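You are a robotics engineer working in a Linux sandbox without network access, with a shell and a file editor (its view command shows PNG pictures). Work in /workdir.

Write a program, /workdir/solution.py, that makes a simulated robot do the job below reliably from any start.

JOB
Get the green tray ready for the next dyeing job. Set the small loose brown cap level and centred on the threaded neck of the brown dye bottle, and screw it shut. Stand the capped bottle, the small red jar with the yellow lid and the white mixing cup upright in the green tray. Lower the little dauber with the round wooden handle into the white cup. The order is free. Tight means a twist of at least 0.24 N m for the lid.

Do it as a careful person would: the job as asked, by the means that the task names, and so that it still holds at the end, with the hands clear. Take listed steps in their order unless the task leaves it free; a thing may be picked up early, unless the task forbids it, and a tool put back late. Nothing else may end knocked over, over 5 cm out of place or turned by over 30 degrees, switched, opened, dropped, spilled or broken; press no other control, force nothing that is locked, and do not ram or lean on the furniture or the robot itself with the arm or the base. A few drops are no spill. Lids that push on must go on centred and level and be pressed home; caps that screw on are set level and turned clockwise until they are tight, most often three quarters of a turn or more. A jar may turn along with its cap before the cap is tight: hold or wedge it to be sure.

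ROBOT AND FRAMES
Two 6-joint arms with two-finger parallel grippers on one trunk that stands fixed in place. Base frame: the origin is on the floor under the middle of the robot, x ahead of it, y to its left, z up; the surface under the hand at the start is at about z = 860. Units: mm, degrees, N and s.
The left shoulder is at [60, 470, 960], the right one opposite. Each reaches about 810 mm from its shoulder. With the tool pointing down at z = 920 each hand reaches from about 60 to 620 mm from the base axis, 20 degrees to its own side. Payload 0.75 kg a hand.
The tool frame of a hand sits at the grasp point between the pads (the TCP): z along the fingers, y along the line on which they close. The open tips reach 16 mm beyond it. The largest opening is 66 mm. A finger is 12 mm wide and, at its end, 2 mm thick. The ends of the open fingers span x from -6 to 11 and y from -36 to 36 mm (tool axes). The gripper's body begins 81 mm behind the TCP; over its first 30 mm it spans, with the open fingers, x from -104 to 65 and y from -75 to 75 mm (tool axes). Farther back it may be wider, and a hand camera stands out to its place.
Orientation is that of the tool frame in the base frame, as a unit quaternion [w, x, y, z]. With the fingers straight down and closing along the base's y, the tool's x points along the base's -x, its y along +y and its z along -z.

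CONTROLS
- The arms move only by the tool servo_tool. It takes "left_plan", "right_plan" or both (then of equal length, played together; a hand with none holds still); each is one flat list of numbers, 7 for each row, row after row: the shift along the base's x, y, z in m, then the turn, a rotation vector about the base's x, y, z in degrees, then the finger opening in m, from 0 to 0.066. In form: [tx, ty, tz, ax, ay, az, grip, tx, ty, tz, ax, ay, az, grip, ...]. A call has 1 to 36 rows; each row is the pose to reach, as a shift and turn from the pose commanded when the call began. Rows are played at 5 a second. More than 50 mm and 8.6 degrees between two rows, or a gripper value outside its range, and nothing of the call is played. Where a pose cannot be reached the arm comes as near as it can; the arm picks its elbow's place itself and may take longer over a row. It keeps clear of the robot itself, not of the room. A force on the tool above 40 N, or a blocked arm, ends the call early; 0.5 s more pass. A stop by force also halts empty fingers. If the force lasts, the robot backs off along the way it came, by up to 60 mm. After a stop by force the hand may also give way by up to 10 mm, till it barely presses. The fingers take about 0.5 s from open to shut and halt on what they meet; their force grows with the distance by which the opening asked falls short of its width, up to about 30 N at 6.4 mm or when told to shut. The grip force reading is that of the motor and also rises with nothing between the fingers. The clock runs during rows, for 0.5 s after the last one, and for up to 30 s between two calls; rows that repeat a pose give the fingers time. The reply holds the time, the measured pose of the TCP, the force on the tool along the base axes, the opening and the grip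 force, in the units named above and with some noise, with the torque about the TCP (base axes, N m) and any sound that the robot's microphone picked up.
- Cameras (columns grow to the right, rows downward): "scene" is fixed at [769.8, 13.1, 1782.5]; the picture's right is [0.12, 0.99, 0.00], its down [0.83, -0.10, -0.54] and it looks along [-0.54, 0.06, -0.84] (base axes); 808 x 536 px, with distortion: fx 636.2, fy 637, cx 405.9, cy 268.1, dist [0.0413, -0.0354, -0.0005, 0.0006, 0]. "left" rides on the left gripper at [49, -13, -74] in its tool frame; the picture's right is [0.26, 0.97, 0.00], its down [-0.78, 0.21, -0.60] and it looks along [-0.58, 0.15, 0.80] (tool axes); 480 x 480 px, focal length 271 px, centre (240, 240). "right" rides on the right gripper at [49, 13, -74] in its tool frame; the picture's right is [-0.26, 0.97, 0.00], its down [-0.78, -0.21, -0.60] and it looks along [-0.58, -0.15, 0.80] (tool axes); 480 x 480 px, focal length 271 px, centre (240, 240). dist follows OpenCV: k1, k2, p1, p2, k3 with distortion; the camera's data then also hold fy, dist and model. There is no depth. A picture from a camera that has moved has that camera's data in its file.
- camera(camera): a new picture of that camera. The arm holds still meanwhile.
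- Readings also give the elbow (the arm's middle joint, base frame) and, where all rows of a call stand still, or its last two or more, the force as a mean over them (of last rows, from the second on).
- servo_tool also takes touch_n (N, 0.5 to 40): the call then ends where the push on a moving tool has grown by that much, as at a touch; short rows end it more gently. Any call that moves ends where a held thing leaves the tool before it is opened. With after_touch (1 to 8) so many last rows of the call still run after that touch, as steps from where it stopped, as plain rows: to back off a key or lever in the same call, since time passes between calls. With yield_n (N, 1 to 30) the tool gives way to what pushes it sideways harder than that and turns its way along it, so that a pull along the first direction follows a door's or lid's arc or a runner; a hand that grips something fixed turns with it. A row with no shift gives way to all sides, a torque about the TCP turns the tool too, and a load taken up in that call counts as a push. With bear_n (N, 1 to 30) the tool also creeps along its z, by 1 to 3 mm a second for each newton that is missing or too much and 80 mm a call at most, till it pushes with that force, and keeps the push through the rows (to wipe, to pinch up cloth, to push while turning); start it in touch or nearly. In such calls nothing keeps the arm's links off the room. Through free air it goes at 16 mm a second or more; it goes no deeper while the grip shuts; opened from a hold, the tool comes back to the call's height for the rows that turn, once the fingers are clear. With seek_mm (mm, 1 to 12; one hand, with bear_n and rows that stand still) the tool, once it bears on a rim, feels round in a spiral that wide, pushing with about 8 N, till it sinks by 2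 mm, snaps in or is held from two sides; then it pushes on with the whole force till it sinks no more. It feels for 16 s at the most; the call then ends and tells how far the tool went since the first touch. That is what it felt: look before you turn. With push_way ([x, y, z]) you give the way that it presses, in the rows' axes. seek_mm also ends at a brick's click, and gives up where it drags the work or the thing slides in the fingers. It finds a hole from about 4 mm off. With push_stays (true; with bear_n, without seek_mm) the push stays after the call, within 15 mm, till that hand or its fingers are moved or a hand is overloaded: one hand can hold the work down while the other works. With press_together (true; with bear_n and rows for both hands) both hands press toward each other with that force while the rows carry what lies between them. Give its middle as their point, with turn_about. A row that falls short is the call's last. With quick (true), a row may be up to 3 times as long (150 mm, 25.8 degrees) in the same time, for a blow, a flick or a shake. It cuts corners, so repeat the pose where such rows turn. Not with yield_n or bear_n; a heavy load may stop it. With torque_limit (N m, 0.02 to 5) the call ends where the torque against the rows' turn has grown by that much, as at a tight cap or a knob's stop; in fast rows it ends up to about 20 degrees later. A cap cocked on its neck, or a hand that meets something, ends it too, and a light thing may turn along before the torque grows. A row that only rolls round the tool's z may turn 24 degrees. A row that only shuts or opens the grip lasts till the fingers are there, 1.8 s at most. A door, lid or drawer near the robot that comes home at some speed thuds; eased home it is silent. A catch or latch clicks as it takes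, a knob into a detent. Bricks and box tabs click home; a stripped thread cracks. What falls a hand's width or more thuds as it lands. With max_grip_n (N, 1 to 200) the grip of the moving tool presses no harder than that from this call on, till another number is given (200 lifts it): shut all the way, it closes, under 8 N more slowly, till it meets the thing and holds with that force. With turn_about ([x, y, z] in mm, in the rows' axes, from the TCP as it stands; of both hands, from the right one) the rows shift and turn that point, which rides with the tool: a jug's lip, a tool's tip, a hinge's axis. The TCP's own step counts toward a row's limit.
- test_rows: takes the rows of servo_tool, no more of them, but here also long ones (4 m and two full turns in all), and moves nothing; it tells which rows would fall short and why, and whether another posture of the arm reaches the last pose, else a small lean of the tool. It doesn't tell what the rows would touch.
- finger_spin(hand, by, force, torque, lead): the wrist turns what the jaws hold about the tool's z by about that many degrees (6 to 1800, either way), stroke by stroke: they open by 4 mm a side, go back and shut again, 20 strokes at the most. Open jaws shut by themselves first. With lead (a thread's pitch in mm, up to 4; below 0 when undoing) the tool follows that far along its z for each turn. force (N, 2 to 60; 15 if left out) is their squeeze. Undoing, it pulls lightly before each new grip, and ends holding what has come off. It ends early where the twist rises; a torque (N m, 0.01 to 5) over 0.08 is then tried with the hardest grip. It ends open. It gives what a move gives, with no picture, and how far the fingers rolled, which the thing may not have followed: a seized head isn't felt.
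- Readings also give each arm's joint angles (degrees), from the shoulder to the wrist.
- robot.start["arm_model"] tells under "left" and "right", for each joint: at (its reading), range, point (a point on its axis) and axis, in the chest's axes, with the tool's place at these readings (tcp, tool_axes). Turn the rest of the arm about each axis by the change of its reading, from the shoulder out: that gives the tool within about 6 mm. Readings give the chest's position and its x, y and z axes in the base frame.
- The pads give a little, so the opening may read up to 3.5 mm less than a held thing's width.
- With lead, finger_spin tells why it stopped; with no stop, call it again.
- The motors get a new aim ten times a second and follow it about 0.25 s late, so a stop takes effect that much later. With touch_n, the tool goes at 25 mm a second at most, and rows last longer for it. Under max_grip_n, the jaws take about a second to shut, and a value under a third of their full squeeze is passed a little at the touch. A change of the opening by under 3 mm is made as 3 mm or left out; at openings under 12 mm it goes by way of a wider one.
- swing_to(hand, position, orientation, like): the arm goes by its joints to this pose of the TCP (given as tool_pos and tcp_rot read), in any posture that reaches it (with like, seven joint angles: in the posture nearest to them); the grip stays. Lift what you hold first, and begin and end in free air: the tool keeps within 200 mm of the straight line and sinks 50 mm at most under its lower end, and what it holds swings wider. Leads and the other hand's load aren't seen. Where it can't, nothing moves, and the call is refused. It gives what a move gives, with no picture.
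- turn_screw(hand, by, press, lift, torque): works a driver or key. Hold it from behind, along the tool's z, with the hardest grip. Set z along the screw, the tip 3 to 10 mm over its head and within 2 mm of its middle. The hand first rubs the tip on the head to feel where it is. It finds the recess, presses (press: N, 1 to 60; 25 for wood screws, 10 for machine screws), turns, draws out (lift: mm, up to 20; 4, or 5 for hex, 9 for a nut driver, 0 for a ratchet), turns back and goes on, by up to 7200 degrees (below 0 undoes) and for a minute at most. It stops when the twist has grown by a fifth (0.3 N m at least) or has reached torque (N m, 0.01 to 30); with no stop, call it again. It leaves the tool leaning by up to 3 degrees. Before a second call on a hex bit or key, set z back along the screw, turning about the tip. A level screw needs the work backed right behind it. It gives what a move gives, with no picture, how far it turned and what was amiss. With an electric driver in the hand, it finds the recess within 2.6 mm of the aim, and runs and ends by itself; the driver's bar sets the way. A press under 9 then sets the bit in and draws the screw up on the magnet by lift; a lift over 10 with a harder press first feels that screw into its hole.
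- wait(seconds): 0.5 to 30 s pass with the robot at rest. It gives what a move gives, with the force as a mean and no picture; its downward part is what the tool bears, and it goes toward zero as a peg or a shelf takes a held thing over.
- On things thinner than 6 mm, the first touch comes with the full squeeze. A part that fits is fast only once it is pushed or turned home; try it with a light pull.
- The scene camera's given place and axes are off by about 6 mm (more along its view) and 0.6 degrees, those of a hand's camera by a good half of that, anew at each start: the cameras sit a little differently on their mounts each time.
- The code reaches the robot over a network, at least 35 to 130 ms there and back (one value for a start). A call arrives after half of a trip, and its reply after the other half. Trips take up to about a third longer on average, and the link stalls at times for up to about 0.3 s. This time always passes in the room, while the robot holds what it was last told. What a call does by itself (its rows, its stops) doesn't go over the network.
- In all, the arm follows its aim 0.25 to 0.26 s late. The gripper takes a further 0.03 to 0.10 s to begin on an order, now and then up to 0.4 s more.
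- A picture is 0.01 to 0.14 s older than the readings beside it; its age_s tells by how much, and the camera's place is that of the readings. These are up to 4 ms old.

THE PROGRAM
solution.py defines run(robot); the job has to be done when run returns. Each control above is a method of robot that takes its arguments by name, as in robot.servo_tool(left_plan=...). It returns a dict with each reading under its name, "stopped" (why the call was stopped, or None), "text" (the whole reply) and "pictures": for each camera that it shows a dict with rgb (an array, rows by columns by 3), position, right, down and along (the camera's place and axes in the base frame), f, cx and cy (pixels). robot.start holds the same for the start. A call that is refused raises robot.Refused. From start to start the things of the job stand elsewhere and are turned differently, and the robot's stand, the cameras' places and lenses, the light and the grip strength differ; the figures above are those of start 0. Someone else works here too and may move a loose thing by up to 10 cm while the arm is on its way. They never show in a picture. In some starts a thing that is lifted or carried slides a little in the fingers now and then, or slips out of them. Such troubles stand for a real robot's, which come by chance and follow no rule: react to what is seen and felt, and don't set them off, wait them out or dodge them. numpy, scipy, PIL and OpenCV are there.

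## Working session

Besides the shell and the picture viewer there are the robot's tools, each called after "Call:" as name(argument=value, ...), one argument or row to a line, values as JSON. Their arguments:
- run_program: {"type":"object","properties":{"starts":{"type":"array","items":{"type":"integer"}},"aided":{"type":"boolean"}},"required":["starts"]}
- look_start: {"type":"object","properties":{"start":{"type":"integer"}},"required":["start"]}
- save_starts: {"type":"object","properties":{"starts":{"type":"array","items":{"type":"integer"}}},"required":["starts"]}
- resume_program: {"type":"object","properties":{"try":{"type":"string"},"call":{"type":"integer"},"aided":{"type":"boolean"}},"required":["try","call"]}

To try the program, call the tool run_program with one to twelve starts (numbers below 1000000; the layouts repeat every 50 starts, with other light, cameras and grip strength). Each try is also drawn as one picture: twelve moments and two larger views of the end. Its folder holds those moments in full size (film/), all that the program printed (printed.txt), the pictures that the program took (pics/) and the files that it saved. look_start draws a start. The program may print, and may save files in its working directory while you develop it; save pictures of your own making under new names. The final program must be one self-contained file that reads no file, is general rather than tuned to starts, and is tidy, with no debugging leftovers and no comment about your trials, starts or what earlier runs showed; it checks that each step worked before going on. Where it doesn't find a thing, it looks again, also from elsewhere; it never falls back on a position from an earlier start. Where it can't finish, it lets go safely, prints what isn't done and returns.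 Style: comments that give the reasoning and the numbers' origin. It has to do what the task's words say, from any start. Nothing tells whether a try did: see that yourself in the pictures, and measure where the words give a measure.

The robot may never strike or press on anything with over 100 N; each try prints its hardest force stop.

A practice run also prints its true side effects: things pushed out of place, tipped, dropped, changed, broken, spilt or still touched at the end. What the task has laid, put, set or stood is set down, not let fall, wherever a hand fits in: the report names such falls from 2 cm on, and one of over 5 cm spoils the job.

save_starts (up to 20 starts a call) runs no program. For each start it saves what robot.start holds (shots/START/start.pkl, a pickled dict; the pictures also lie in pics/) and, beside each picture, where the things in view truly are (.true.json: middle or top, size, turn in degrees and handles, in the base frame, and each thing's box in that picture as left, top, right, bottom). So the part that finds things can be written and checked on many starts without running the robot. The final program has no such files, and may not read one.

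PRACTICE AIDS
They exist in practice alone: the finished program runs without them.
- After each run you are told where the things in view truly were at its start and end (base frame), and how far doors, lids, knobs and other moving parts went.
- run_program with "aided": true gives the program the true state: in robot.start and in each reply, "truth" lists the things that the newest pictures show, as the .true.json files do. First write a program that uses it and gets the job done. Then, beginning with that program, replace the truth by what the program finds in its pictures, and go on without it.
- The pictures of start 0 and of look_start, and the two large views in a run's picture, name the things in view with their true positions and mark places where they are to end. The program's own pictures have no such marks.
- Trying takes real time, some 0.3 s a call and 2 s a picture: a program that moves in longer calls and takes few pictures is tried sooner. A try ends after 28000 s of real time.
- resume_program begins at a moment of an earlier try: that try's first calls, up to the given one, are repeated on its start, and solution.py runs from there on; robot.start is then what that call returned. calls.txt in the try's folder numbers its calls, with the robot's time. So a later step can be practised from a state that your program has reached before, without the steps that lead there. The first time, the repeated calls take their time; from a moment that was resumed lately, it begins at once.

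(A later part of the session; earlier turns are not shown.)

```bash
cd /workdir && cp solution.py dev/fallback.py && sed -n 460,1050p solution.py
```

```text
        self.arm, self.name = arm, arm.side if arm else 'scene'
        self.given = camera_frame(picture)
        self.focal = np.array([picture['f'], picture.get('fy', picture['f'])])
        self.centre = np.array([picture['cx'], picture['cy']]) - 0.5   # to pixel indices
        self.dist = picture.get('dist')
        if arm:
            self.joints, self.width = arm.joints, arm.width
            self.read = self.given @ inv(arm.camera)
        self.place(np.zeros(24))
        self.rgb = np.float32(picture['rgb'])
        # Blur mixes light, not grey levels: edges lie true only with the gamma undone.
        self.light = cv2.GaussianBlur(255 * (self.rgb / 255) ** 2.2, (0, 0), 0.6)
        red, green, blue = cv2.split(self.rgb)
        self.tints = {'green': 255 * np.uint8((green > 1.2 * red + 10) & (green > 1.15 * blue))}    # a byte a pixel
        self.colour = self.bench = None
        self.inner = np.pad(np.ones(np.subtract(red.shape, 8), np.float32), 4)
        self.clear = self.inner

    def place(self, errors):
        """Sets where tool and camera truly are, from the errors of mount (6), arm (12) and this shot (6)."""
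        self.shot = errors[18:].copy()
        if self.arm:
            self.tool = self.arm.truly(self.joints, self.read, errors[6:18]) @ nudge(self.shot)
            self.camera = self.tool @ self.arm.camera @ nudge(errors)
        else:
            self.camera = self.given @ nudge(errors) @ nudge(self.shot)

    def mask_robot(self, arms):
        """Marks what is hidden: by a hand camera's own fingers, or by both arms for the scene camera."""
        self.clear = self.inner.copy()
        for corners in fingers(self.width, FINGER_BULK) if self.arm else []:
            self.blank(carry(self.tool, corners))
        for arm in [] if self.arm else arms:
            link = block((-45, -45, -45), (45, 45, 45))
            self.blank(carry(arm.pose, hand(arm.width)))
            if arm.hold:
                self.blank(carry(arm.pose, arm.hold.corners()))
            for end in (arm.shoulder, carry(arm.pose, -arm.links[2] * UP)):
                self.blank(np.vstack([link + arm.elbow, link + end]))

    def blank(self, points):
        points = points[self.depth(points) > 10]
        if len(points):
            cv2.fillConvexPoly(self.clear, cv2.convexHull(np.int32(self.pixels(points))), 0)

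    def depth(self, points):
        return (points - self.camera[:3, 3]) @ self.camera[:3, 2]

    def pixels(self, points):
        seen = (points - self.camera[:3, 3]) @ self.camera[:3, :3]
        flat = np.clip(seen[..., :2] / np.maximum(seen[..., 2:], 1.0), -20, 20)
        if self.dist is not None:
            k1, k2, p1, p2, _ = self.dist
            spread = np.minimum(np.sum(flat * flat, -1, keepdims=True), 1.0)
            skew = np.array([p2, p1])
            flat = flat * (1 + spread * (k1 + spread * k2) + 2 * (flat @ skew)[..., None]) + spread * skew
        return flat * self.focal + self.centre

    def take_colours(self, front, otherwise):
        """Relates all colours to the wood in view (or to the given one) and returns that."""
        pixels = grid(*[np.arange(4, size, 8) for size in self.clear.shape[::-1]])
        rays = at_height((pixels - self.centre) / self.focal, 1) @ self.camera[:3, :3].T
        hits = self.camera[:3, 3] + rays * (BENCH - self.camera[2, 3]) / np.minimum(rays[:, 2:], -1e-3)
        on_bench = (hits[:, 0] > front + 10) & (hits[:, 0] < 640) & (abs(hits[:, 1]) < 520)
        wood = sample(self.rgb, pixels)[on_bench & (sample(self.clear, pixels) > 0.9)]
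        wood = wood[(wood[:, 0] > wood[:, 1]) & (wood[:, 1] > wood[:, 2]) & (wood[:, 0] > 90)]
        wood = np.median(wood, 0) if len(wood) > 40 else otherwise
        logs = np.log((cv2.GaussianBlur(self.rgb, (0, 0), 0.7) + 10) / np.float32(wood + 10))
        self.colour = cv2.transform(logs, np.array([[1 / 3, 1 / 3, 1 / 3], [1, -1, 0], [0, 1, -1]]))
        self.bench = self.likeness('bench')
        return wood

    def likeness(self, name):
        lit, shaded, scatter = np.float32(COLOURS[name])
        way, off = (shaded - lit) / scatter, (self.colour - lit) / scatter
        off -= np.clip(off @ way / (way @ way), 0, 1)[..., None] * way
        return np.exp(-0.25 * np.einsum('ijk,ijk->ij', off, off))

    def tint(self, pixels, *names):
        """At these pixels, 0 to 1: is it one of these materials rather than bench or anything else?"""
        for name in set(names) - set(self.tints):
            likeness = self.likeness(name)
            self.tints[name] = np.uint8(255 * likeness / (likeness + self.bench + 0.05) + 0.5)
        if names not in self.tints:
            self.tints[names] = np.max([self.tints[name] for name in names], 0)
        return sample(self.tints[names], pixels) / np.float32(255)

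    def hull(self, points):
        """The outline of a convex part: evenly spread points on it and their outward normals."""
        pixels = self.pixels(points)
        corners = cv2.convexHull(np.float32(pixels), returnPoints=False)[:, 0]
        after = np.roll(corners, -1)
        sides = pixels[after] - pixels[corners]
        lengths = norm(sides, axis=1) + 1e-9
        ends = np.cumsum(lengths)
        along = np.linspace(0, ends[-1], int(np.clip(ends[-1] / 2.5, 12, 200)), endpoint=False)
        k = np.searchsorted(ends, along, 'right')
        back = ((ends[k] - along) / lengths[k])[:, None]
        samples = points[corners[k]] * back + points[after[k]] * (1 - back)
        return samples, sides[k, ::-1] * [1, -1] / lengths[k, None]

    def outside(self, points, hulls):
        """Which points are clear of all these outlines, by more than the blur?"""
        pixels, clear = self.pixels(points), np.ones(len(points), bool)
        for rim, normals in hulls:
            clear &= (pixels @ normals.T - np.sum(self.pixels(rim) * normals, 1)).max(1) > 1.5
        return clear

    def outline(self, parts, pose):
        """A thing's edges (points, normals) and, part by part, points on its coloured faces.

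        Of stacked parts, those nearer to the camera's height hide the others.
        """
        height = carry(inv(pose), self.camera[:3, 3])[2]
        hulls, edges, faces = [], [], []
        for corners, colours in sorted(parts, key=lambda part: abs(part[0][:, 2].mean() - height)):
            corners = carry(pose, corners)
            rim, normals = self.hull(corners)
            shown = self.outside(rim, hulls)
            edges.append((rim[shown], normals[shown]))
            if colours:
                few = rim[::len(rim) // 12]
                face = np.vstack([few + share * (corners.mean(0) - few) for share in (0.15, 0.35, 0.6)])
                faces.append((face[self.outside(face, hulls)], colours))
                hulls.append((rim, normals))
        return *map(np.vstack, zip(*edges)), faces

    def colour_score(self, parts, pose, shifts):
        """For each shift: how much better the thing's colours fill its outline than surround it.

        Also returns the share of it that is in the clear.
        """
        def mean_tint(points, colours):
            pixels = self.pixels(points + shifts[:, None])
            clear = sample(self.clear, pixels)
            return np.sum(self.tint(pixels, *colours) * clear, 1), clear.sum(1)
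        faces = self.outline(parts, pose)[2]
        total = weight = seen = 0
        for points, colours in faces:
            tint, count = mean_tint(points, colours)
            # Once a few points of a part show, it counts as much as any other part.
            total, weight, seen = total + tint / (count + 2), weight + count / (count + 2), seen + count
        rim = self.hull(carry(pose, np.vstack([corners for corners, colours in parts if colours])))[0]
        rim = rim[::len(rim) // 12]
        away = rim - rim.mean(0)
        tint, count = mean_tint(rim + 8 * away / norm(away, axis=1)[:, None],
                                sorted({name for _, colours in faces for name in colours}))
        return total / (weight + 1e-6) - 0.7 * tint / (count + 1), seen / sum(len(p) for p, _ in faces)

    def edge_score(self, points, normals, shifts, blur=1):
        """For each shift: how much more the picture changes across these edges than along them."""
        pixels = self.pixels(points + shifts[:, None])

        def change(way):
            step = norm(sample(self.rgb, pixels + blur * way) - sample(self.rgb, pixels - blur * way), axis=2)
            return step / (step + 15)   # 15 grey levels, well over the grain, count as half an edge
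        return np.sum(change(normals) - change(normals[:, ::-1] * [1, -1]), 1) / max(len(points), 1)

    def pattern(self, parts, pose):
        """Points on the side of a round thing that faces the camera, in its own frame, and their colours."""
        rings = [corners.reshape(-1, 40, 3)[:, ::2] for corners, colours in parts if colours]
        points = np.vstack([np.linspace(part[0], part[-1], int(np.ptp(part[..., 2])) // 3 + 1) for part in rings])
        points = points.reshape(-1, 3)
        towards, pixels = carry(inv(pose), self.camera[:3, 3]) - points, self.pixels(carry(pose, points))
        facing = np.sum(points[:, :2] * towards[:, :2], 1) > 0.1 * norm(points[:, :2], axis=1) * norm(towards, axis=1)
        shown = facing & (sample(self.clear, pixels) > 0.9)
        return points[shown], sample(self.colour, pixels[shown])

    def pattern_score(self, pattern, pose, shifts):
        """For each shift: how alike the colours vary here and in a pattern; 1 at best, 0 where all is plain."""
        pixels = self.pixels(carry(pose, pattern[0]) + shifts[:, None])
        clear = sample(self.clear, pixels)[..., None]

        def spread(colours):    # hues count double, since shadows change them less
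            mean = np.sum(clear * colours, 1, keepdims=True) / (clear.sum(1, keepdims=True) + 1e-6)
            return clear * (colours - mean) * [1, 2, 2]
        then, now = spread(pattern[1]), spread(sample(self.colour, pixels))
        return 2 * np.sum(then * now, (1, 2)) / np.sum(then ** 2 + now ** 2 + 0.01, (1, 2)).clip(1e-6)

    def edges(self, pixels, normals, reach, green):
        """The best edge within reach of each pixel, along its normal, and whether there is one."""
        steps = np.arange(-reach - 1, reach + 1.1, 0.5)
        line = pixels[:, None] + steps[:, None] * normals[:, None]
        if green:
            # Only where the green ends, not at the rim's highlights.
            colour = sample(self.rgb, line) @ [-1, 1, 0]
            within, beyond = (self.tint(line[:, 1:-1] + k * normals[:, None], 'green') for k in (-2.5, 2.5))
            slope = (colour[:, :-2] - colour[:, 2:]) * within * (1 - beyond)
        else:
            colour = sample(self.light, line)
            slope = norm(colour[:, :-2] - colour[:, 2:], axis=2)
        best = np.argmax(slope[:, 1:-1] * np.exp(-0.5 * (steps[2:-2] / reach) ** 2), 1)
        before, peak, behind = (slope[np.arange(len(best)), best + k] for k in range(3))
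        offset = steps[2:-2][best] + 0.25 * (before - behind) / np.minimum(before + behind - 2 * peak, -1e-6)
        return pixels + offset[:, None] * normals, (peak >= np.maximum(before, behind)) & (peak > 5)


# ------------------------------------------------------ the model of the room

# A thing seen in a view: shift from where it was expected, score, share of it in the clear.
Sighting = namedtuple('Sighting', 'view thing shift score share', defaults=(np.zeros(6), 1.0, 1.0))
# A thing scores 0.35 to 0.65 where it is, a look-alike up to about 0.3, bare bench or tray under 0.15.
SURE, PLAIN = 0.3, 0.45


def lies(place):
    """A place is the middle of a thing's foot, followed by a rotation vector if it has fallen over."""
    return bool(norm(place[3:5]) > 45)


def in_full(place):
    return np.r_[place, 0, 0, 0][:6]


class Thing:
    def __init__(self, name, slot):
        self.name, self.slot, self.parts = name, slot, SHAPES.get(name)
        self.rests = False     # its place on the bench is known
        self.mount = None       # in a hand: the frame on the tool that its place counts from
        if self.parts:
            self.corners = np.vstack([corners for corners, _ in self.parts])
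            self.bulk = [(norm(corners[:, :2], axis=1).max(), corners[:, 2].max()) for corners, _ in self.parts]

    def laid(self, point, lean, yaw):
        """Its place when it rests with its middle over a point of the floor, its top leaning towards yaw."""
        if not lean:
            return np.r_[point, 0, 0, yaw]
        turn = about_z(yaw) @ [0, lean, 0]
        corners = carry(nudge(np.r_[0, 0, 0, turn]), self.corners)
        low, high = corners.min(0), corners.max(0)
        return np.r_[point - [*(low + high)[:2] / 2, low[2]], turn]


class World:
    """What is known of the robot's errors and the things' places, with its uncertainty."""

    # One standard deviation of each error. Camera mounts: task sheet. Joints, the
    # arm's foot, and what differs from shot to shot: measured with the hand cameras.
    HAND = [3.5] * 3 + [0.4] * 3 + [1.0, 0.6, 0.6, 3.0, 1.5, 4.0] + [3.0] * 3 + [0.3] * 3
    SCENE = [7, 7, 12] + [0.7] * 3 + [0.01] * 12
    SHOT = np.array([0.6] * 3 + [0.08] * 3)
    CORNER, CELL, CELLS = np.array([100, -700]), 5, (140, 280)  # the map of the bench, in mm

    def __init__(self, arms):
        self.arms = arms
        self.slots = {name: np.arange(18) + 18 * k for k, name in enumerate(('left', 'right', 'scene'))}
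        names = [*SHAPES, 'left fingers', 'right fingers']
        things = [Thing(name, np.arange(6) + 54 + 6 * k) for k, name in enumerate(names)]
        self.tray, self.cup, self.jar, self.bottle, self.dauber, self.cap, self.neck = things[:-2]
        self.loose = things[1:-3]
        self.fingers = dict(zip(('left', 'right'), things[-2:]))
        for thing in self.fingers.values():
            thing.mount = np.eye(4)
        self.tight = False               # the cap has been screwed tight
        self.placed = frozenset()        # what a hand has set down; what fell might lean on the tray's wall
        self.forget()

    def forget(self):
        """Drops all that pictures have told, so that no mistake is handed on."""
        things = [self.tray, *self.loose, self.neck, *self.fingers.values()]
        spread = np.r_[self.HAND, self.HAND, self.SCENE, np.full(6 * len(things), 0.25)]
        self.state, self.covariance = np.zeros(len(spread)), np.diag(spread ** 2)
        self.prior = self.state.copy()   # the state before the pictures now being fitted
        self.room = None                 # for each cell of the map, the distance to clutter
        self.front = 290.0               # x of the bench's front edge: at most this, till it is seen
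        for thing in things:
            thing.rests = False

    # Where things are.

    def place(self, thing):
        values = self.state[thing.slot]
        return values if lies(values) else values[:3]

    def foot(self, thing):
< truncated lines 276-342 >
...    done = [thing for thing in done if norm(self.berths() - self.foot(thing), axis=1).min() < 20]
        done += filter(self.seated, [self.dauber, self.cap] if self.tight else [self.dauber])
        return [thing for thing in (self.jar, self.cup, self.dauber, self.cap, self.bottle) if thing not in done]

    def parts(self, thing, place):
        return KNOB if thing is self.dauber and self.seated(thing, place) else thing.parts

    # What is in the way.

    def map_clutter(self, views):
        """Whatever most views show as neither wood, tray nor a thing of the job is clutter."""
        cells = at_height(self.CORNER + self.CELL * grid(*map(np.arange, self.CELLS)), BENCH).reshape(*self.CELLS, 3)
        seen = wood = 0
        for view in views:
            for thing in self.resting():
                view.blank(self.corners(thing))
            pixels = view.pixels(cells)
            clear = sample(view.clear, pixels) * (view.depth(cells) > 30)
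            seen, wood = seen + clear, wood + clear * (sample(view.bench, pixels) > 0.15)
        free = cv2.medianBlur(np.uint8((wood >= 0.55 * seen - 0.1) | self.over_tray(cells, 16)), 3)
        # The bench begins with the first row that is mostly wood; short of it there is nothing to hit.
        first = np.argmax(wood.sum(1) > 0.62 * seen.sum(1))
        free[:first + 3] = 1
        self.front = cells[first, 0, 0]
        self.room = self.CELL * cv2.distanceTransform(free, cv2.DIST_L2, 5)

    def clearance(self, points, skip=()):
        """How far these points stay from clutter, the tray's walls and the resting things.

        Clutter within reach is flat tins, taken as 30 mm high.
        """
        height = points[:, 2] - BENCH
        room = sample(self.room, (points[:, 1::-1] - self.CORNER[::-1]) / self.CELL)
        local = abs(carry(inv(self.pose(self.tray)), points)[:, :2]) - TRAY_INSIDE - 4
        gaps = [np.maximum(room, height - 30), np.maximum(abs(local.max(1)) - 4, height - 25)]
        for thing in self.resting():
            if thing not in skip:
                off = carry(inv(self.pose(thing)), points)
                aside, along = norm(off[:, :2], axis=1), off[:, 2]
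                gaps += [np.maximum(aside - radius, abs(along - top / 2) - top / 2) for radius, top in thing.bulk]
        return np.min(gaps)

    # Finding things in pictures.

    def screens(self, view, thing, place):
        """Outlines of the other things that stand between the camera and this place."""
        hulls = []
        for other in self.resting():
            there = self.foot(other)
            if other is thing or view.depth(there) < 30 or thing.mount is not None:
                continue
            nearer = norm((there - view.camera[:3, 3])[:2]) < norm((place - view.camera[:3, 3])[:2])
            if thing is self.tray or nearer and norm((there - place)[:2]) > 25:
                hulls.append(view.hull(self.corners(other)))
        return hulls

    def sight(self, view, thing, values=None, half=7.0):
        """Looks for a thing within half mm of where it is expected."""
        values = self.state[thing.slot] if values is None else values
        pose, place, parts = nudge(values), values[:3], self.parts(thing, values[:3])
        unseen = Sighting(view, thing, score=0.0, share=0.0)
        way = view.camera[:3, 3] - place
        if view.depth(carry(pose, thing.corners)).min() < 15 or parts is KNOB and way[2] - 70 < 0.8 * norm(way[:2]):
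            return unseen   # behind the camera, or behind the cup's rim
        points, normals, _ = view.outline(parts, pose)
        shown = view.outside(points, self.screens(view, thing, place))
        shown &= sample(view.clear, view.pixels(points)) > 0.9
        if shown.mean() < 0.4:
            return unseen
        pixel = norm(way) / view.focal[0]   # in mm
        shifts = at_height(square(half, max(0.8 * pixel, half / 12)), 0)
        edges = np.maximum(0, view.edge_score(points[shown], normals[shown], shifts, np.clip(0.7 / pixel, 1, 2)))
        colours = np.maximum(0, view.colour_score(parts, pose, shifts)[0])
        if view.camera[2, 3] < BENCH + 110:
            # From low down the room is the backdrop, not the bench: colours tell nothing.
            colours[:] = 0.3
        best = np.argmax(edges * colours ** 0.3)    # edges tell the place more sharply
        return Sighting(view, thing, np.r_[shifts[best], 0, 0, 0], np.sqrt(edges * colours)[best], shown.mean())

    def find_load(self, view, hold):
        """Measures how a thing sits in the fingers; it may have slid down or swung about the pads.

        Edges tell the place sharply, but a label's rim can pass for the thing's
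        foot. The pattern that it showed before it was taken tells them apart.
        """
        thing, options = hold.thing, []
        last, pads = self.state[thing.slot], -hold.mount[:3, 3] @ hold.mount[:3, :3]
        shifts = at_height(square(6, 0.75), 0)[:, [0, 2, 1]]
        moves = shifts @ (view.tool @ hold.mount)[:3, :3].T
        for drop, swing in [(0, 0), *product((0, 12, 24, 36), range(-18, 19, 3))]:
            values = np.r_[pads + about_y(swing) @ (last[:3] - pads - drop * UP), last[3:] + [0, swing, 0]]
            pose = self.pose(thing, view, values)
            points, normals, _ = view.outline(thing.parts, pose)
            shown = sample(view.clear, view.pixels(points)) > 0.9
            scores = view.edge_score(points[shown], normals[shown], moves, 2) * min(1, shown.sum() / 60)
            if thing is not self.cup:   # it is plain white
                scores += 0.3 * view.pattern_score(hold.pattern, pose, moves)
            # A large change has to be borne out better than a small one.
            scores -= 0.003 * (norm(values[:3] + shifts - last[:3], axis=1) + abs(swing))
            options.append((scores.max(), values + np.r_[shifts[scores.argmax()], 0, 0, 0]))
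            if len(options) == 1 and scores[len(shifts) // 2] > 0.85 * hold.score:
                break
        hold.score, values = max(options, key=lambda option: option[0])
        give = hold.grasp.aside / 10    # a pinched wall can also tip sideways
        self.assume(thing, values, [2, 0.3 + give, 2, 0.5 + give, 2, 0])
        self.fit([Sighting(view, thing)], (5, 3, 2), final=False)
        # The same sight over and over must not wear into the calibration.
        self.prior[thing.slot] = self.state[thing.slot]
        self.state = self.prior.copy()
        hold.foot = carry(hold.mount, self.foot(thing))
        view.blank(self.corners(thing, view))

    def pick_up(self, hold):
        """From now on the thing's place counts from the hand. The cup hangs by its taper, 5 degrees askew."""
        thing = hold.thing
        pads = -hold.mount[:3, 3] @ hold.mount[:3, :3]
        lean = np.array([0, 0, 0, 5 * pads[1] / max(hold.grasp.aside, 1), 0, 0])
        self.assume(thing, lean + np.r_[pads - carry(nudge(lean), pads), 0, 0, 0], np.ones(6))
        thing.rests, thing.mount = False, hold.mount

    def sight_tray(self, view, half, values=None):
        """Looks for the tray's outline: green just inside it and none just outside."""
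        points, normals, _ = view.outline(self.tray.parts, self.pose(self.tray, values=values))
        shown = view.outside(points, self.screens(view, self.tray, self.foot(self.tray)))
        shifts = at_height(square(half, half / 12), 0)
        pixels = view.pixels(points + shifts[:, None])
        within, beyond = (view.tint(pixels + k * normals, 'green') for k in (-4, 4))
        clear = shown * sample(view.clear, pixels)
        # Where part of the outline is hidden many shifts fit; the smallest is taken.
        scores = np.mean(clear * (within - beyond), 1) - 0.02 * norm(shifts, axis=1) / half
        best = np.argmax(scores)
        return Sighting(view, self.tray, np.r_[shifts[best], 0, 0, 0], scores[best], clear[best].mean())

    def candidates(self, views, thing, lean, yaws):
        """The few points of the bench where a thing's colours fit best, each with its yaw."""
        step = 14 if thing is self.tray else 6
        tile = at_height(square(7 * step, step), 0)
        points, scores = [np.zeros((1, 3))], [[-1.0]]
        for centre in grid(np.arange(160, 720, 15 * step), np.arange(-540, 600, 15 * step)):
            near = [view for view in views if view.depth(np.r_[centre, BENCH + 130]) > 20
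                    and np.all(abs(view.pixels(np.r_[centre, BENCH + 30]) - view.centre) < view.centre + 150)]
            for yaw in yaws if near else []:
                pose = nudge(thing.laid(np.r_[centre, BENCH], lean, yaw))
                score, share = np.transpose([view.colour_score(thing.parts, pose, tile) for view in near], (1, 0, 2))
                points.append(tile + [*centre, yaw])
                scores.append(np.sum(score * share ** 2, 0) / (np.sum(share ** 2, 0) + 0.5))
        points, scores, found = np.vstack(points), np.concatenate(scores), []
        if thing is not self.tray:
            scores[points[:, 0] < self.front] = -1
        for _ in range(5):
            *point, yaw = points[np.argmax(scores)]
            scores[norm(points[:, :2] - point, axis=1) < 25] = -1
            found.append((np.r_[point, BENCH], yaw))
        return found

    def find_tray(self, views):
        """Where an earlier picture of this survey has shown the tray, that place stays in the running."""
        tray = self.tray
        places = [tray.laid(point, 0, yaw) for point, yaw in self.candidates(views, tray, 0, range(-90, 90, 10))]
        places += [self.state[tray.slot]] * tray.rests
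        self.choose(tray, [self.rate(views, tray, place) for place in places], 20)

    def find(self, views, thing):
        """Searches the whole bench and the thing's seat; edges decide among the candidates.

        Unless it is plainly seen upright, it is also sought lying in any direction.
        """
        places = [self.on_floor(point) for point, _ in self.candidates(views, thing, 0, [0])
                  if all(norm((point - self.foot(other))[:2]) > 30 for other in self.resting())]
        if self.host(thing) and self.host(thing).rests:
            # The dauber may stand anywhere on the cup's floor.
            places += [moved(self.seat(thing), [*aside, 0]) for aside in square(12 * (thing is self.dauber), 12)]
        options = [self.rate(views, thing, in_full(place)) for place in places]
        if all(score < PLAIN for score, _ in options):
            options += [self.rate(views, thing, thing.laid(self.on_floor(point), lean, yaw + more))
                        for lean in LEANS[thing.name]
                        for point, yaw in self.candidates(views, thing, lean, range(0, 360, 30))
                        for more in (-20, -10, 0, 10, 20)]
        self.choose(thing, options, 10)

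    def choose(self, thing, options, spread):
        score, values = max(options, key=lambda option: option[0])
        thing.rests = False
        if score > SURE:
            self.put(thing, values, spread)

    def rate(self, views, thing, values):
        """How well all views bear out a thing near this pose, and the pose that they show.

        A single view is easily fooled by a look-alike, so it counts for less.
        """
        sightings = [self.sight_tray(view, 36, values) if thing is self.tray else self.sight(view, thing, values, 10)
                     for view in views]
        scores, shares = np.transpose([(sighting.score, sighting.share) for sighting in sightings])
        shift = np.average([sighting.shift for sighting in sightings], 0, scores.clip(0) * shares + 1e-9)
        return scores @ shares / max(shares.sum(), 1.4), values + shift

    def match(self, view, thing, values, reach):
        """Pairs outline points, in the thing's own frame, with edges in the picture."""
        pose = self.pose(thing, view, values)
        if thing.parts:
            points, normals, _ = view.outline(self.parts(thing, pose[:3, 3]), pose)
            wanted, mask = view.outside(points, self.screens(view, thing, pose[:3, 3])), view.clear
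        else:
            points, normals = map(np.vstack, zip(*[view.hull(carry(pose, corners))
                                                   for corners in fingers(view.width, FINGER_END)]))
            wanted, mask = carry(inv(pose), points)[:, 2] > -19, view.inner
        found, good = view.edges(view.pixels(points), normals, reach, thing is self.tray)
        good &= wanted & (sample(mask, found) > 0.9)
        return carry(inv(pose), points[good]), normals[good], found[good]

    def fit(self, sightings, reaches=(3, 2, 1.5), final=True):
        """Fits all errors and places to the edges of the things sighted (Gauss-Newton).

        Edges are sought within each reach (pixels) in turn. Unless final, the
        same pictures may be fitted again with more sightings.
        """
        views = list(dict.fromkeys(sighting.view for sighting in sightings))
        size = len(self.state)
        slots = {view: np.r_[self.slots[view.name], size + 6 * k + np.arange(6)] for k, view in enumerate(views)}
        start = np.r_[self.prior, np.zeros(6 * len(views))]
        state = np.concatenate([self.state] + [view.shot for view in views])
        known = np.diag(np.r_[np.zeros(size), np.tile(self.SHOT ** -2, len(views))])
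        known[:size, :size] = inv(self.covariance)
        for turn, reach in enumerate(reaches):
            matches = []
            for view, thing, shift, *_ in sightings:
                view.place(state[slots[view]])
                matches.append((view, thing, *self.match(view, thing, state[thing.slot] + shift * (turn == 0), reach)))
            for step in range(3):
                normal, pull = known.copy(), known @ (start - state)
                for view, thing, points, normals, found in matches:
                    def miss(values):
                        view.place(values[:24])
                        pixels = view.pixels(carry(self.pose(thing, view, values[24:]), points))
                        return np.sum((pixels - found) * normals, 1)
                    used = np.r_[slots[view], thing.slot]
                    now = miss(state[used])
                    slopes = np.array([miss(state[used] + change) - now for change in 0.01 * np.eye(30)]) / 0.01
                    # Stray edges lose their weight, except while the shifts are still being taken up.
                    stray = 0.3 * reach * (10 if turn == step == 0 else 1)
                    weight = 1 / (1 + (now / stray) ** 2) / (0.75 * reach) ** 2
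                    normal[np.ix_(used, used)] += slopes * weight @ slopes.T
                    pull[used] -= slopes * weight @ now
                state += np.linalg.solve(normal, pull)
        self.state = state[:size]
        if final:
            self.prior, self.covariance = self.state.copy(), inv(normal)[:size, :size]
            for arm in self.arms:
                arm.errors = self.state[self.slots[arm.side][6:]]
```

```bash
cd /workdir && sed -n 1050,1420p solution.py
```

```text
                arm.errors = self.state[self.slots[arm.side][6:]]
        for view in views:
            view.place(state[slots[view]])


# ----------------------------------------------------------------- planning

# How each thing is taken: the TCP's height over its foot, its distance from the
# axis and how far it stops short of it, the opening to come with, the width read
# in the grip, and the angles between tool and axis that will do. The cup is wider
# than the hand opens, so its wall is pinched. The cap is taken high, so that the
# finger tips end above its rim. The dauber is taken as deep as the fingers will
# later fit into the cup, which is less when they are tilted.
Grasp = namedtuple('Grasp', 'height aside short opening width tilts')
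GRASPS = {
    'cap': [Grasp(19, 0, 0, 46, 28.5, range(0, 31, 6))],
    'dauber': [Grasp(min(54 + tilt / 2, 63), 0, 0, 27, 20, [tilt]) for tilt in range(0, 37, 6)],
    'cup': [Grasp(62, 33, 0, 22, 3.5, range(0, 49, 6))],
    'jar': [Grasp(33, 0, 0, WIDE, 49.5, range(0, 61, 6))],
    'bottle': [Grasp(70, 0, 0, WIDE, 48, range(0, 61, 6))],
}
# A fallen thing is taken across its axis; the cup also by its narrow end, to turn it round.
FALLEN_GRASPS = {
    'cap': [Grasp(11, 0, 11, 38, 28.5, range(45, 136, 15))],
    'dauber': [Grasp(48, 0, 8, 30, 20, range(60, 133, 6))],
    'cup': [Grasp(62, 33, 0, 22, 3.5, [42, 48]), Grasp(14, 0, 0, WIDE, 56, range(72, 121, 12))],
    'jar': [Grasp(33, 0, 0, WIDE, 49.5, range(48, 133, 6))],
    'bottle': [Grasp(70, 0, 0, WIDE, 48, range(48, 133, 6))],
}
STEADY_TILT = 78    # the hand that steadies the bottle lies this flat, under the other one

EASY = 15           # a move that costs more is cramped, stretched or steep

# Taking a thing to a place: the rolls at both ends and the aims in between.
Move = namedtuple('Move', 'cost hold place rolls path')
Capping = namedtuple('Capping', 'turner roll steadier')


class Hold:
    """One way for one arm to hold a thing."""

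    def __init__(self, arm, thing, tilt, side=1, grasp=None):
        self.arm, self.thing, self.tilt = arm, thing, tilt
        self.grasp = grasp = grasp or GRASPS[thing.name][0]
        upright = about_y(tilt - 180)
        self.mount = frame(upright @ [0, side * grasp.aside, -grasp.height] + grasp.short * UP, upright)
        self.foot = self.mount[:3, 3]   # in the tool's frame; measured anew while it is carried
        self.score = np.inf             # how well it fitted then
        self.pattern = None             # its looks just before it was taken
        self.trail = []                 # the aims by which it came

    def corners(self):
        """The thing's corners in the tool's frame."""
        return self.thing.corners @ self.mount[:3, :3].T + self.foot

    def rolls(self, place):
        """A tilted hand can't roll: its fingers would close askew. Round a lying thing it can, a little."""
        if lies(place):
            return range(-24, 25, 12)
        return range(-90, 91, 15) if self.tilt == 0 else [0]

    def aim(self, place, roll):
        """The aim that has the thing at this place."""
        if lies(place):
            spin = about_z(roll + angle(-place[3], place[4]) + 180 * (self.tilt < 0))   # at roll 0 it is on top
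            return self.arm.aim_of(nudge(place) @ frame(np.zeros(3), spin) @ inv(self.mount))
        aim = aim_at(place, self.tilt, roll)
        for _ in range(3):  # the heading moves with the aim
            aim[:3] += place - carry(self.arm.pose_at(aim), self.foot)
        return aim

    def approach(self, place, roll):
        """Three aims: where the camera sees the thing best, the tips just short of it, the grasp."""
        aim = self.aim(place, roll)
        return [self.arm.short_of(aim, share) for share in (1, 0.5)] + [aim]


def crowding(gap):
    """The cost of passing this close to something: the hand is placed to about 3 mm."""
    return np.inf if gap < 3 else max(0, (20 - gap) / 6) ** 2


def strain(arm, aim):
    """The cost of a posture: a stretched arm has more friction, a straight wrist is singular."""
    joints, _, far = arm.solve(aim)
    return max(0, (far - 510) / 20) ** 2 if arm.reaches(aim) and abs(joints[4]) > arm.STRAIGHT else np.inf


class Planner:
    def __init__(self, world):
        self.world = world

    def with_partner(self, thing):
        """The thing and what goes in or on it, or what it goes in or on."""
        world = self.world
        return [thing] + [other for other in world.loose if world.host(other) is thing and world.seated(other)]

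    def stance(self, hold, place, skip):
        """The cost of the hand's best roll at a place, and that roll."""
        arm, points, options = hold.arm, hand(hold.grasp.opening), []
        for roll in sorted(hold.rolls(place), key=abs):
            aim = hold.aim(place, roll)
            cost = strain(arm, aim) + abs(roll) / 60
            if carry(arm.pose_at(aim), points)[:, 2].min() < BENCH:
                cost = np.inf
            if cost < min(options, default=[np.inf])[0]:
                gap = min(self.world.clearance(carry(arm.pose_at(aim), points), skip)
                          for aim in hold.approach(place, roll))
                # A lying thing often rests against something; a finger that wedges in rolls it aside.
                cost += crowding(gap + 6 * lies(place))
            options.append((cost, roll))
        return min(options)

    def path(self, hold, start, end, skip):
        """The lowest way to carry the thing clear of everything, straight or by one bend.

        An upright thing stays so only while the wrist keeps bent to one side.
        A fallen one first loses its roll and sway, and is then tilted up.
        """
        def feasible(aim):
            joints = arm.solve(aim)[0]
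            return arm.reaches(aim) and (abs(joints[3]) < 75 if turning else joints[4] > arm.STRAIGHT)

        def clear(aim):
            placed = carry(arm.pose_at(aim), points)
            return feasible(aim) and placed[:, 2].min() > BENCH + 10 and self.world.clearance(placed, skip) > 16
        arm, turning = hold.arm, start[3] != end[3]
        points = np.vstack([hand(hold.grasp.width), hold.corners()[::3]])
        across = np.cross(UP, (end - start)[:3]) / max(norm((end - start)[:2]), 1)
        for lift in (12, 27, 42, 48, 60, 78, 90, 99, 114, 132, 156):
            ends = [at_level(aim, max(start[2], end[2]) + lift) for aim in (start, end)]
            if not all(map(feasible, [start, end, *ends])):
                return None
            middle = (ends[0] + ends[1]) / 2
            if turning and end[3] == hold.tilt:
                middle = aim_at(middle[:3], min(middle[3], 20))
            for bend in (0, 50, -50, 100, -100, 150, -150):
                path = [ends[0], moved(middle, bend * across), ends[1]]
                if path[1][0] > self.world.front + 45 and all(map(clear, path[:1] + between(path, 15))):
                    return path
        return None

    def grips(self, thing, place):
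        """All ways to take a thing at a place: the cost, the hold and the roll."""
        grasps = (FALLEN_GRASPS if lies(place) else GRASPS)[thing.name]
        # With a negative tilt the hand is the other way round: its camera is at the thing's top end.
        holds = [Hold(arm, thing, tilt * way, side, grasp)
                 for arm, grasp, way in product(self.world.arms, grasps, (1, -1) if lies(place) else [1])
                 for tilt, side in product(grasp.tilts, (1, -1) if grasp.aside else [1])]
        stances = [self.stance(hold, place, self.with_partner(thing)) for hold in holds]
        return [(cost, hold, roll) for hold, (cost, roll) in zip(holds, stances) if cost < np.inf]

    def move(self, thing, place, start=None, grips=None):
        """The best way for one hand to take a thing to a place, or None."""
        world, skip, options = self.world, self.with_partner(thing), []
        start = world.place(thing) if start is None else start
        entered = [world.host(thing)] if world.seated(thing, place) else []
        for taking, hold, roll in self.grips(thing, start) if grips is None else grips:
            leaving, last = self.stance(hold, place, skip + entered)
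            # Best is a tool that points down: along an upright thing, across a lying one.
            slant = abs(abs(hold.tilt) - norm(place[3:])) / 12
            options.append(Move(taking + leaving + slant, hold, place, (roll, last), None))
        for option in sorted(options, key=lambda option: option.cost):
            if option.cost < np.inf:
                ends = list(map(option.hold.aim, (start, place), option.rolls))
                if path := self.path(option.hold, *ends, skip):
                    return option._replace(cost=option.cost + (path[0] - ends[0])[2] / 20, path=path)
        return None

    def spots(self, thing):
        """Bare places between the arms with room around them for a hand."""
        places = at_height(grid(np.arange(self.world.front + 65, 560, 20), np.arange(-300, 301, 20)), BENCH)
        ring = lathe((thing.bulk[0][0], 0))[::4]
        return [place for place in places if not self.world.over_tray(place)
                and self.world.clearance(ring + place, self.with_partner(thing)) > 35]

    def routes(self, thing, places):
        """First moves towards these places, best first; by way of a spot that both hands reach if need be."""
        start = self.world.place(thing)
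        grips = self.grips(thing, start)
        moves = sorted((move.cost + 2 * rank, rank, move) for rank, place in enumerate(places)
                       if (move := self.move(thing, place, grips=grips)))
        if moves or not places:
            return [move for *_, move in moves]

        def detour(spot):
            return max(norm((spot - arm.shoulder)[:2]) for arm in self.world.arms) + norm(spot - start) / 4
        for spot in sorted(self.spots(thing), key=detour)[:40]:
            if (move := self.move(thing, spot, grips=grips)) and any(
                    (onward := self.move(thing, place, spot)) and onward.cost < EASY for place in places):
                return [move]
        return []

    def berths(self, thing):
        """Free places in the tray, best first: cup to the right, jar in the middle, bottle to the left."""
        places = [self.world.berths()[k] for k in {'cup': (0, 1, 2), 'jar': (1, 2, 0), 'bottle': (2, 1, 0)}[thing.name]]
        return [place for place in places
                if self.world.clearance(thing.corners + place, self.with_partner(thing)) > 6]

    def standing_up(self, thing, start, spots):
        """Moves that stand a lying thing on one of the spots."""
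        grips = [grip for grip in self.grips(thing, start) if abs(grip[1].tilt) < 75]
        return filter(None, (self.move(thing, spot, start, grips) for spot in spots))

    def raising(self, thing):
        """A move that stands a fallen thing up, or lays it where that is easy; else None."""
        world, start = self.world, self.world.place(thing)
        spots = sorted(self.spots(thing), key=lambda spot: norm(spot - start[:3]))[::3]
        if moves := list(islice(self.standing_up(thing, start, spots), 8)):
            return min(moves, key=lambda move: move.cost)
        grips = self.grips(thing, start)
        for spot, yaw in product(spots if grips else [], range(0, 360, 45)):
            place = thing.laid(spot, LEANS[thing.name][0], yaw)
            corners = carry(nudge(place), thing.corners)
            # It is laid well back from the edge, since it may roll.
            if (corners[:, 0].min() > world.front + 70 and world.clearance(corners, self.with_partner(thing)) > 30
                    and (move := self.move(thing, place, grips=grips))
                    and any(onward.cost < EASY for onward in self.standing_up(thing, place, spots[:15]))):
                return move
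        return None

    def making_room(self, fallen):
        """A move that takes a neighbour away from a fallen thing, or None."""
        def distance(point):
            return norm((point - middle)[:2])
        world, middle = self.world, self.world.corners(fallen).mean(0)
        for thing in sorted(world.resting(), key=lambda thing: distance(world.foot(thing))):
            place = world.place(thing)
            if distance(world.foot(thing)) < 150 and not lies(place) and not world.seated(thing):
                grips = self.grips(thing, place)
                for spot in sorted(self.spots(thing), key=lambda spot: norm(spot - place)):
                    if distance(spot) > 190 and (move := self.move(thing, spot, grips=grips)):
                        return move
        return None

    def capping_at(self, turner, station):
        """With the bottle at this station: the cost, and how the two hands would take cap and bottle."""
        world, bottle, cap = self.world, self.world.bottle, self.world.cap
        steadier = Hold(next(arm for arm in world.arms if arm is not turner), bottle, STEADY_TILT)
        cost = self.stance(steadier, station, [bottle, cap])[0]
        was, world.state[bottle.slot[:3]] = world.place(bottle), station
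        taking, roll = self.stance(Hold(turner, cap, 0), world.place(cap), [cap])
        world.state[bottle.slot[:3]] = was
        return cost, taking, Capping(Hold(turner, cap, 0), roll, steadier)

    def capping(self):
        """How to cap the bottle, or else the next move that makes it possible, or None.

        The turning hand points straight down; beyond 470 mm from its shoulder
        it places too coarsely for the neck.
        """
        world, bottle, cap = self.world, self.world.bottle, self.world.cap
        here, options = world.place(bottle), []
        for turner, station in product(world.arms, [here] + self.spots(bottle)):
            far = norm((station - turner.shoulder)[:2])
            if not 280 < far < (480 if station is here else 465):
                continue
            cost, taking, plan = self.capping_at(turner, station)
            # Moving either thing first costs as much as a cramped hand.
            cost += min(taking, 14) + max(0, far - 420) / 30 + (station is not here) * (8 + norm(station - here) / 50)
            options.append((cost, len(options), station, taking, plan))
        for cost, _, station, taking, plan in sorted(options)[:60]:
            if cost == np.inf:
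                break
            if station is not here:
                move = next(iter(self.routes(bottle, [station])), None)
            elif taking < 14 or world.seated(cap):
                return plan
            else:
                move = self.handover(plan.turner)
            if move:
                return move
        return None

    def handover(self, hold):
        """A move that brings the cap to where the turning hand can take it."""
        start = self.world.place(hold.thing)
        for spot in sorted(self.spots(hold.thing), key=lambda spot: norm(spot - start)):
            if self.stance(hold, spot, [hold.thing])[0] < 4 and (move := self.move(hold.thing, spot)):
                return move
        return None

    def options(self):
        """The steps that lead on from here: the easy ones first, and last the tall bottle, which bars the way."""
        world, undone, later = self.world, self.world.undone(), []
        for thing in undone:
            if {thing, world.host(thing)} & {*world.fallen(), *world.missing()}:
                steps = []
            elif thing is world.cap:
                steps = filter(None, [self.capping()])
            elif thing is world.dauber:
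                steps = [] if world.cup in undone else self.routes(thing, [world.seat(thing)])
            elif thing is world.bottle:
                yield from sorted(later, key=lambda step: step.cost)
                later, steps = [], [] if world.cap in undone else self.routes(thing, self.berths(thing))
            else:
                steps = self.routes(thing, self.berths(thing))
            for step in steps:
                if isinstance(step, Move) and step.cost > EASY:
                    later.append(step)
                else:
                    yield step
        yield from sorted(later, key=lambda step: step.cost)

    def clearings(self):
        """Moves that take a vessel out of the tray again, since it may bar the way for another."""
        world = self.world
        for thing in (world.bottle, world.cup, world.jar):
            if thing not in world.undone():
                start = world.place(thing)
                spots, grips = sorted(self.spots(thing), key=lambda spot: norm(spot - start)), self.grips(thing, start)
                yield from islice(filter(None, (self.move(thing, spot, grips=grips) for spot in spots[::7])), 4)

    def imagine(self, step):
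        world = self.world
        if isinstance(step, Move):
            change = step.place - world.place(step.hold.thing)
            for each in self.with_partner(step.hold.thing):
                world.state[each.slot[:3]] += change
            world.placed |= {step.hold.thing}
        else:
            world.state[world.cap.slot[:3]], world.tight = world.seat(world.cap), True

    def search(self, first_steps, budget, depth=12):
        """Steps that finish the job, found depth first within the budget, or None.

        Without looking ahead, one thing would be put where it bars the hand's way for the next.
        """
        world = self.world
        state, tight, placed = world.state.copy(), world.tight, world.placed
        if not world.undone():
            return []
        for step, _ in zip(first_steps, budget) if depth else []:
            self.imagine(step)
            rest = self.search(self.options(), budget, depth - 1)
            world.state, world.tight, world.placed = state.copy(), tight, placed
            if rest is not None:
                return [step] + rest
        return None

    def next_step(self):
        """First whatever has fallen; then the first step of a whole plan, or any step that gets something done."""
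        if fallen := self.world.fallen():
            steps = filter(None, chain(map(self.raising, fallen), map(self.making_room, fallen), self.options()))
        else:
            steps = (self.search(self.options(), iter(range(60))) or self.search(self.clearings(), iter(range(60)))
                     or self.options())
        for step in steps:
            return step
        raise Trouble('no hand has room to go on')


# ------------------------------------------------------------------ the job

ABOVE_ALL = BENCH + 155     # an empty hand travels above the capped bottle (132 mm)


class Job:
    def __init__(self, robot):
        self.robot = robot
        self.arms = [Arm(robot, side) for side in ('left', 'right')]
        self.world = World(self.arms)
        self.planner = Planner(self.world)
        # Each camera's last sight of the bench's wood; a typical colour till then.
        self.wood = dict.fromkeys(('left', 'right', 'scene'), np.array([180, 145, 115]))
        self.alarms = []    # things that were missed, and where
        self.searches = 0   # surveys in a row that did not find everything
        self.turned = 0.0   # how far the cap has been screwed on

    # Getting about.
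```

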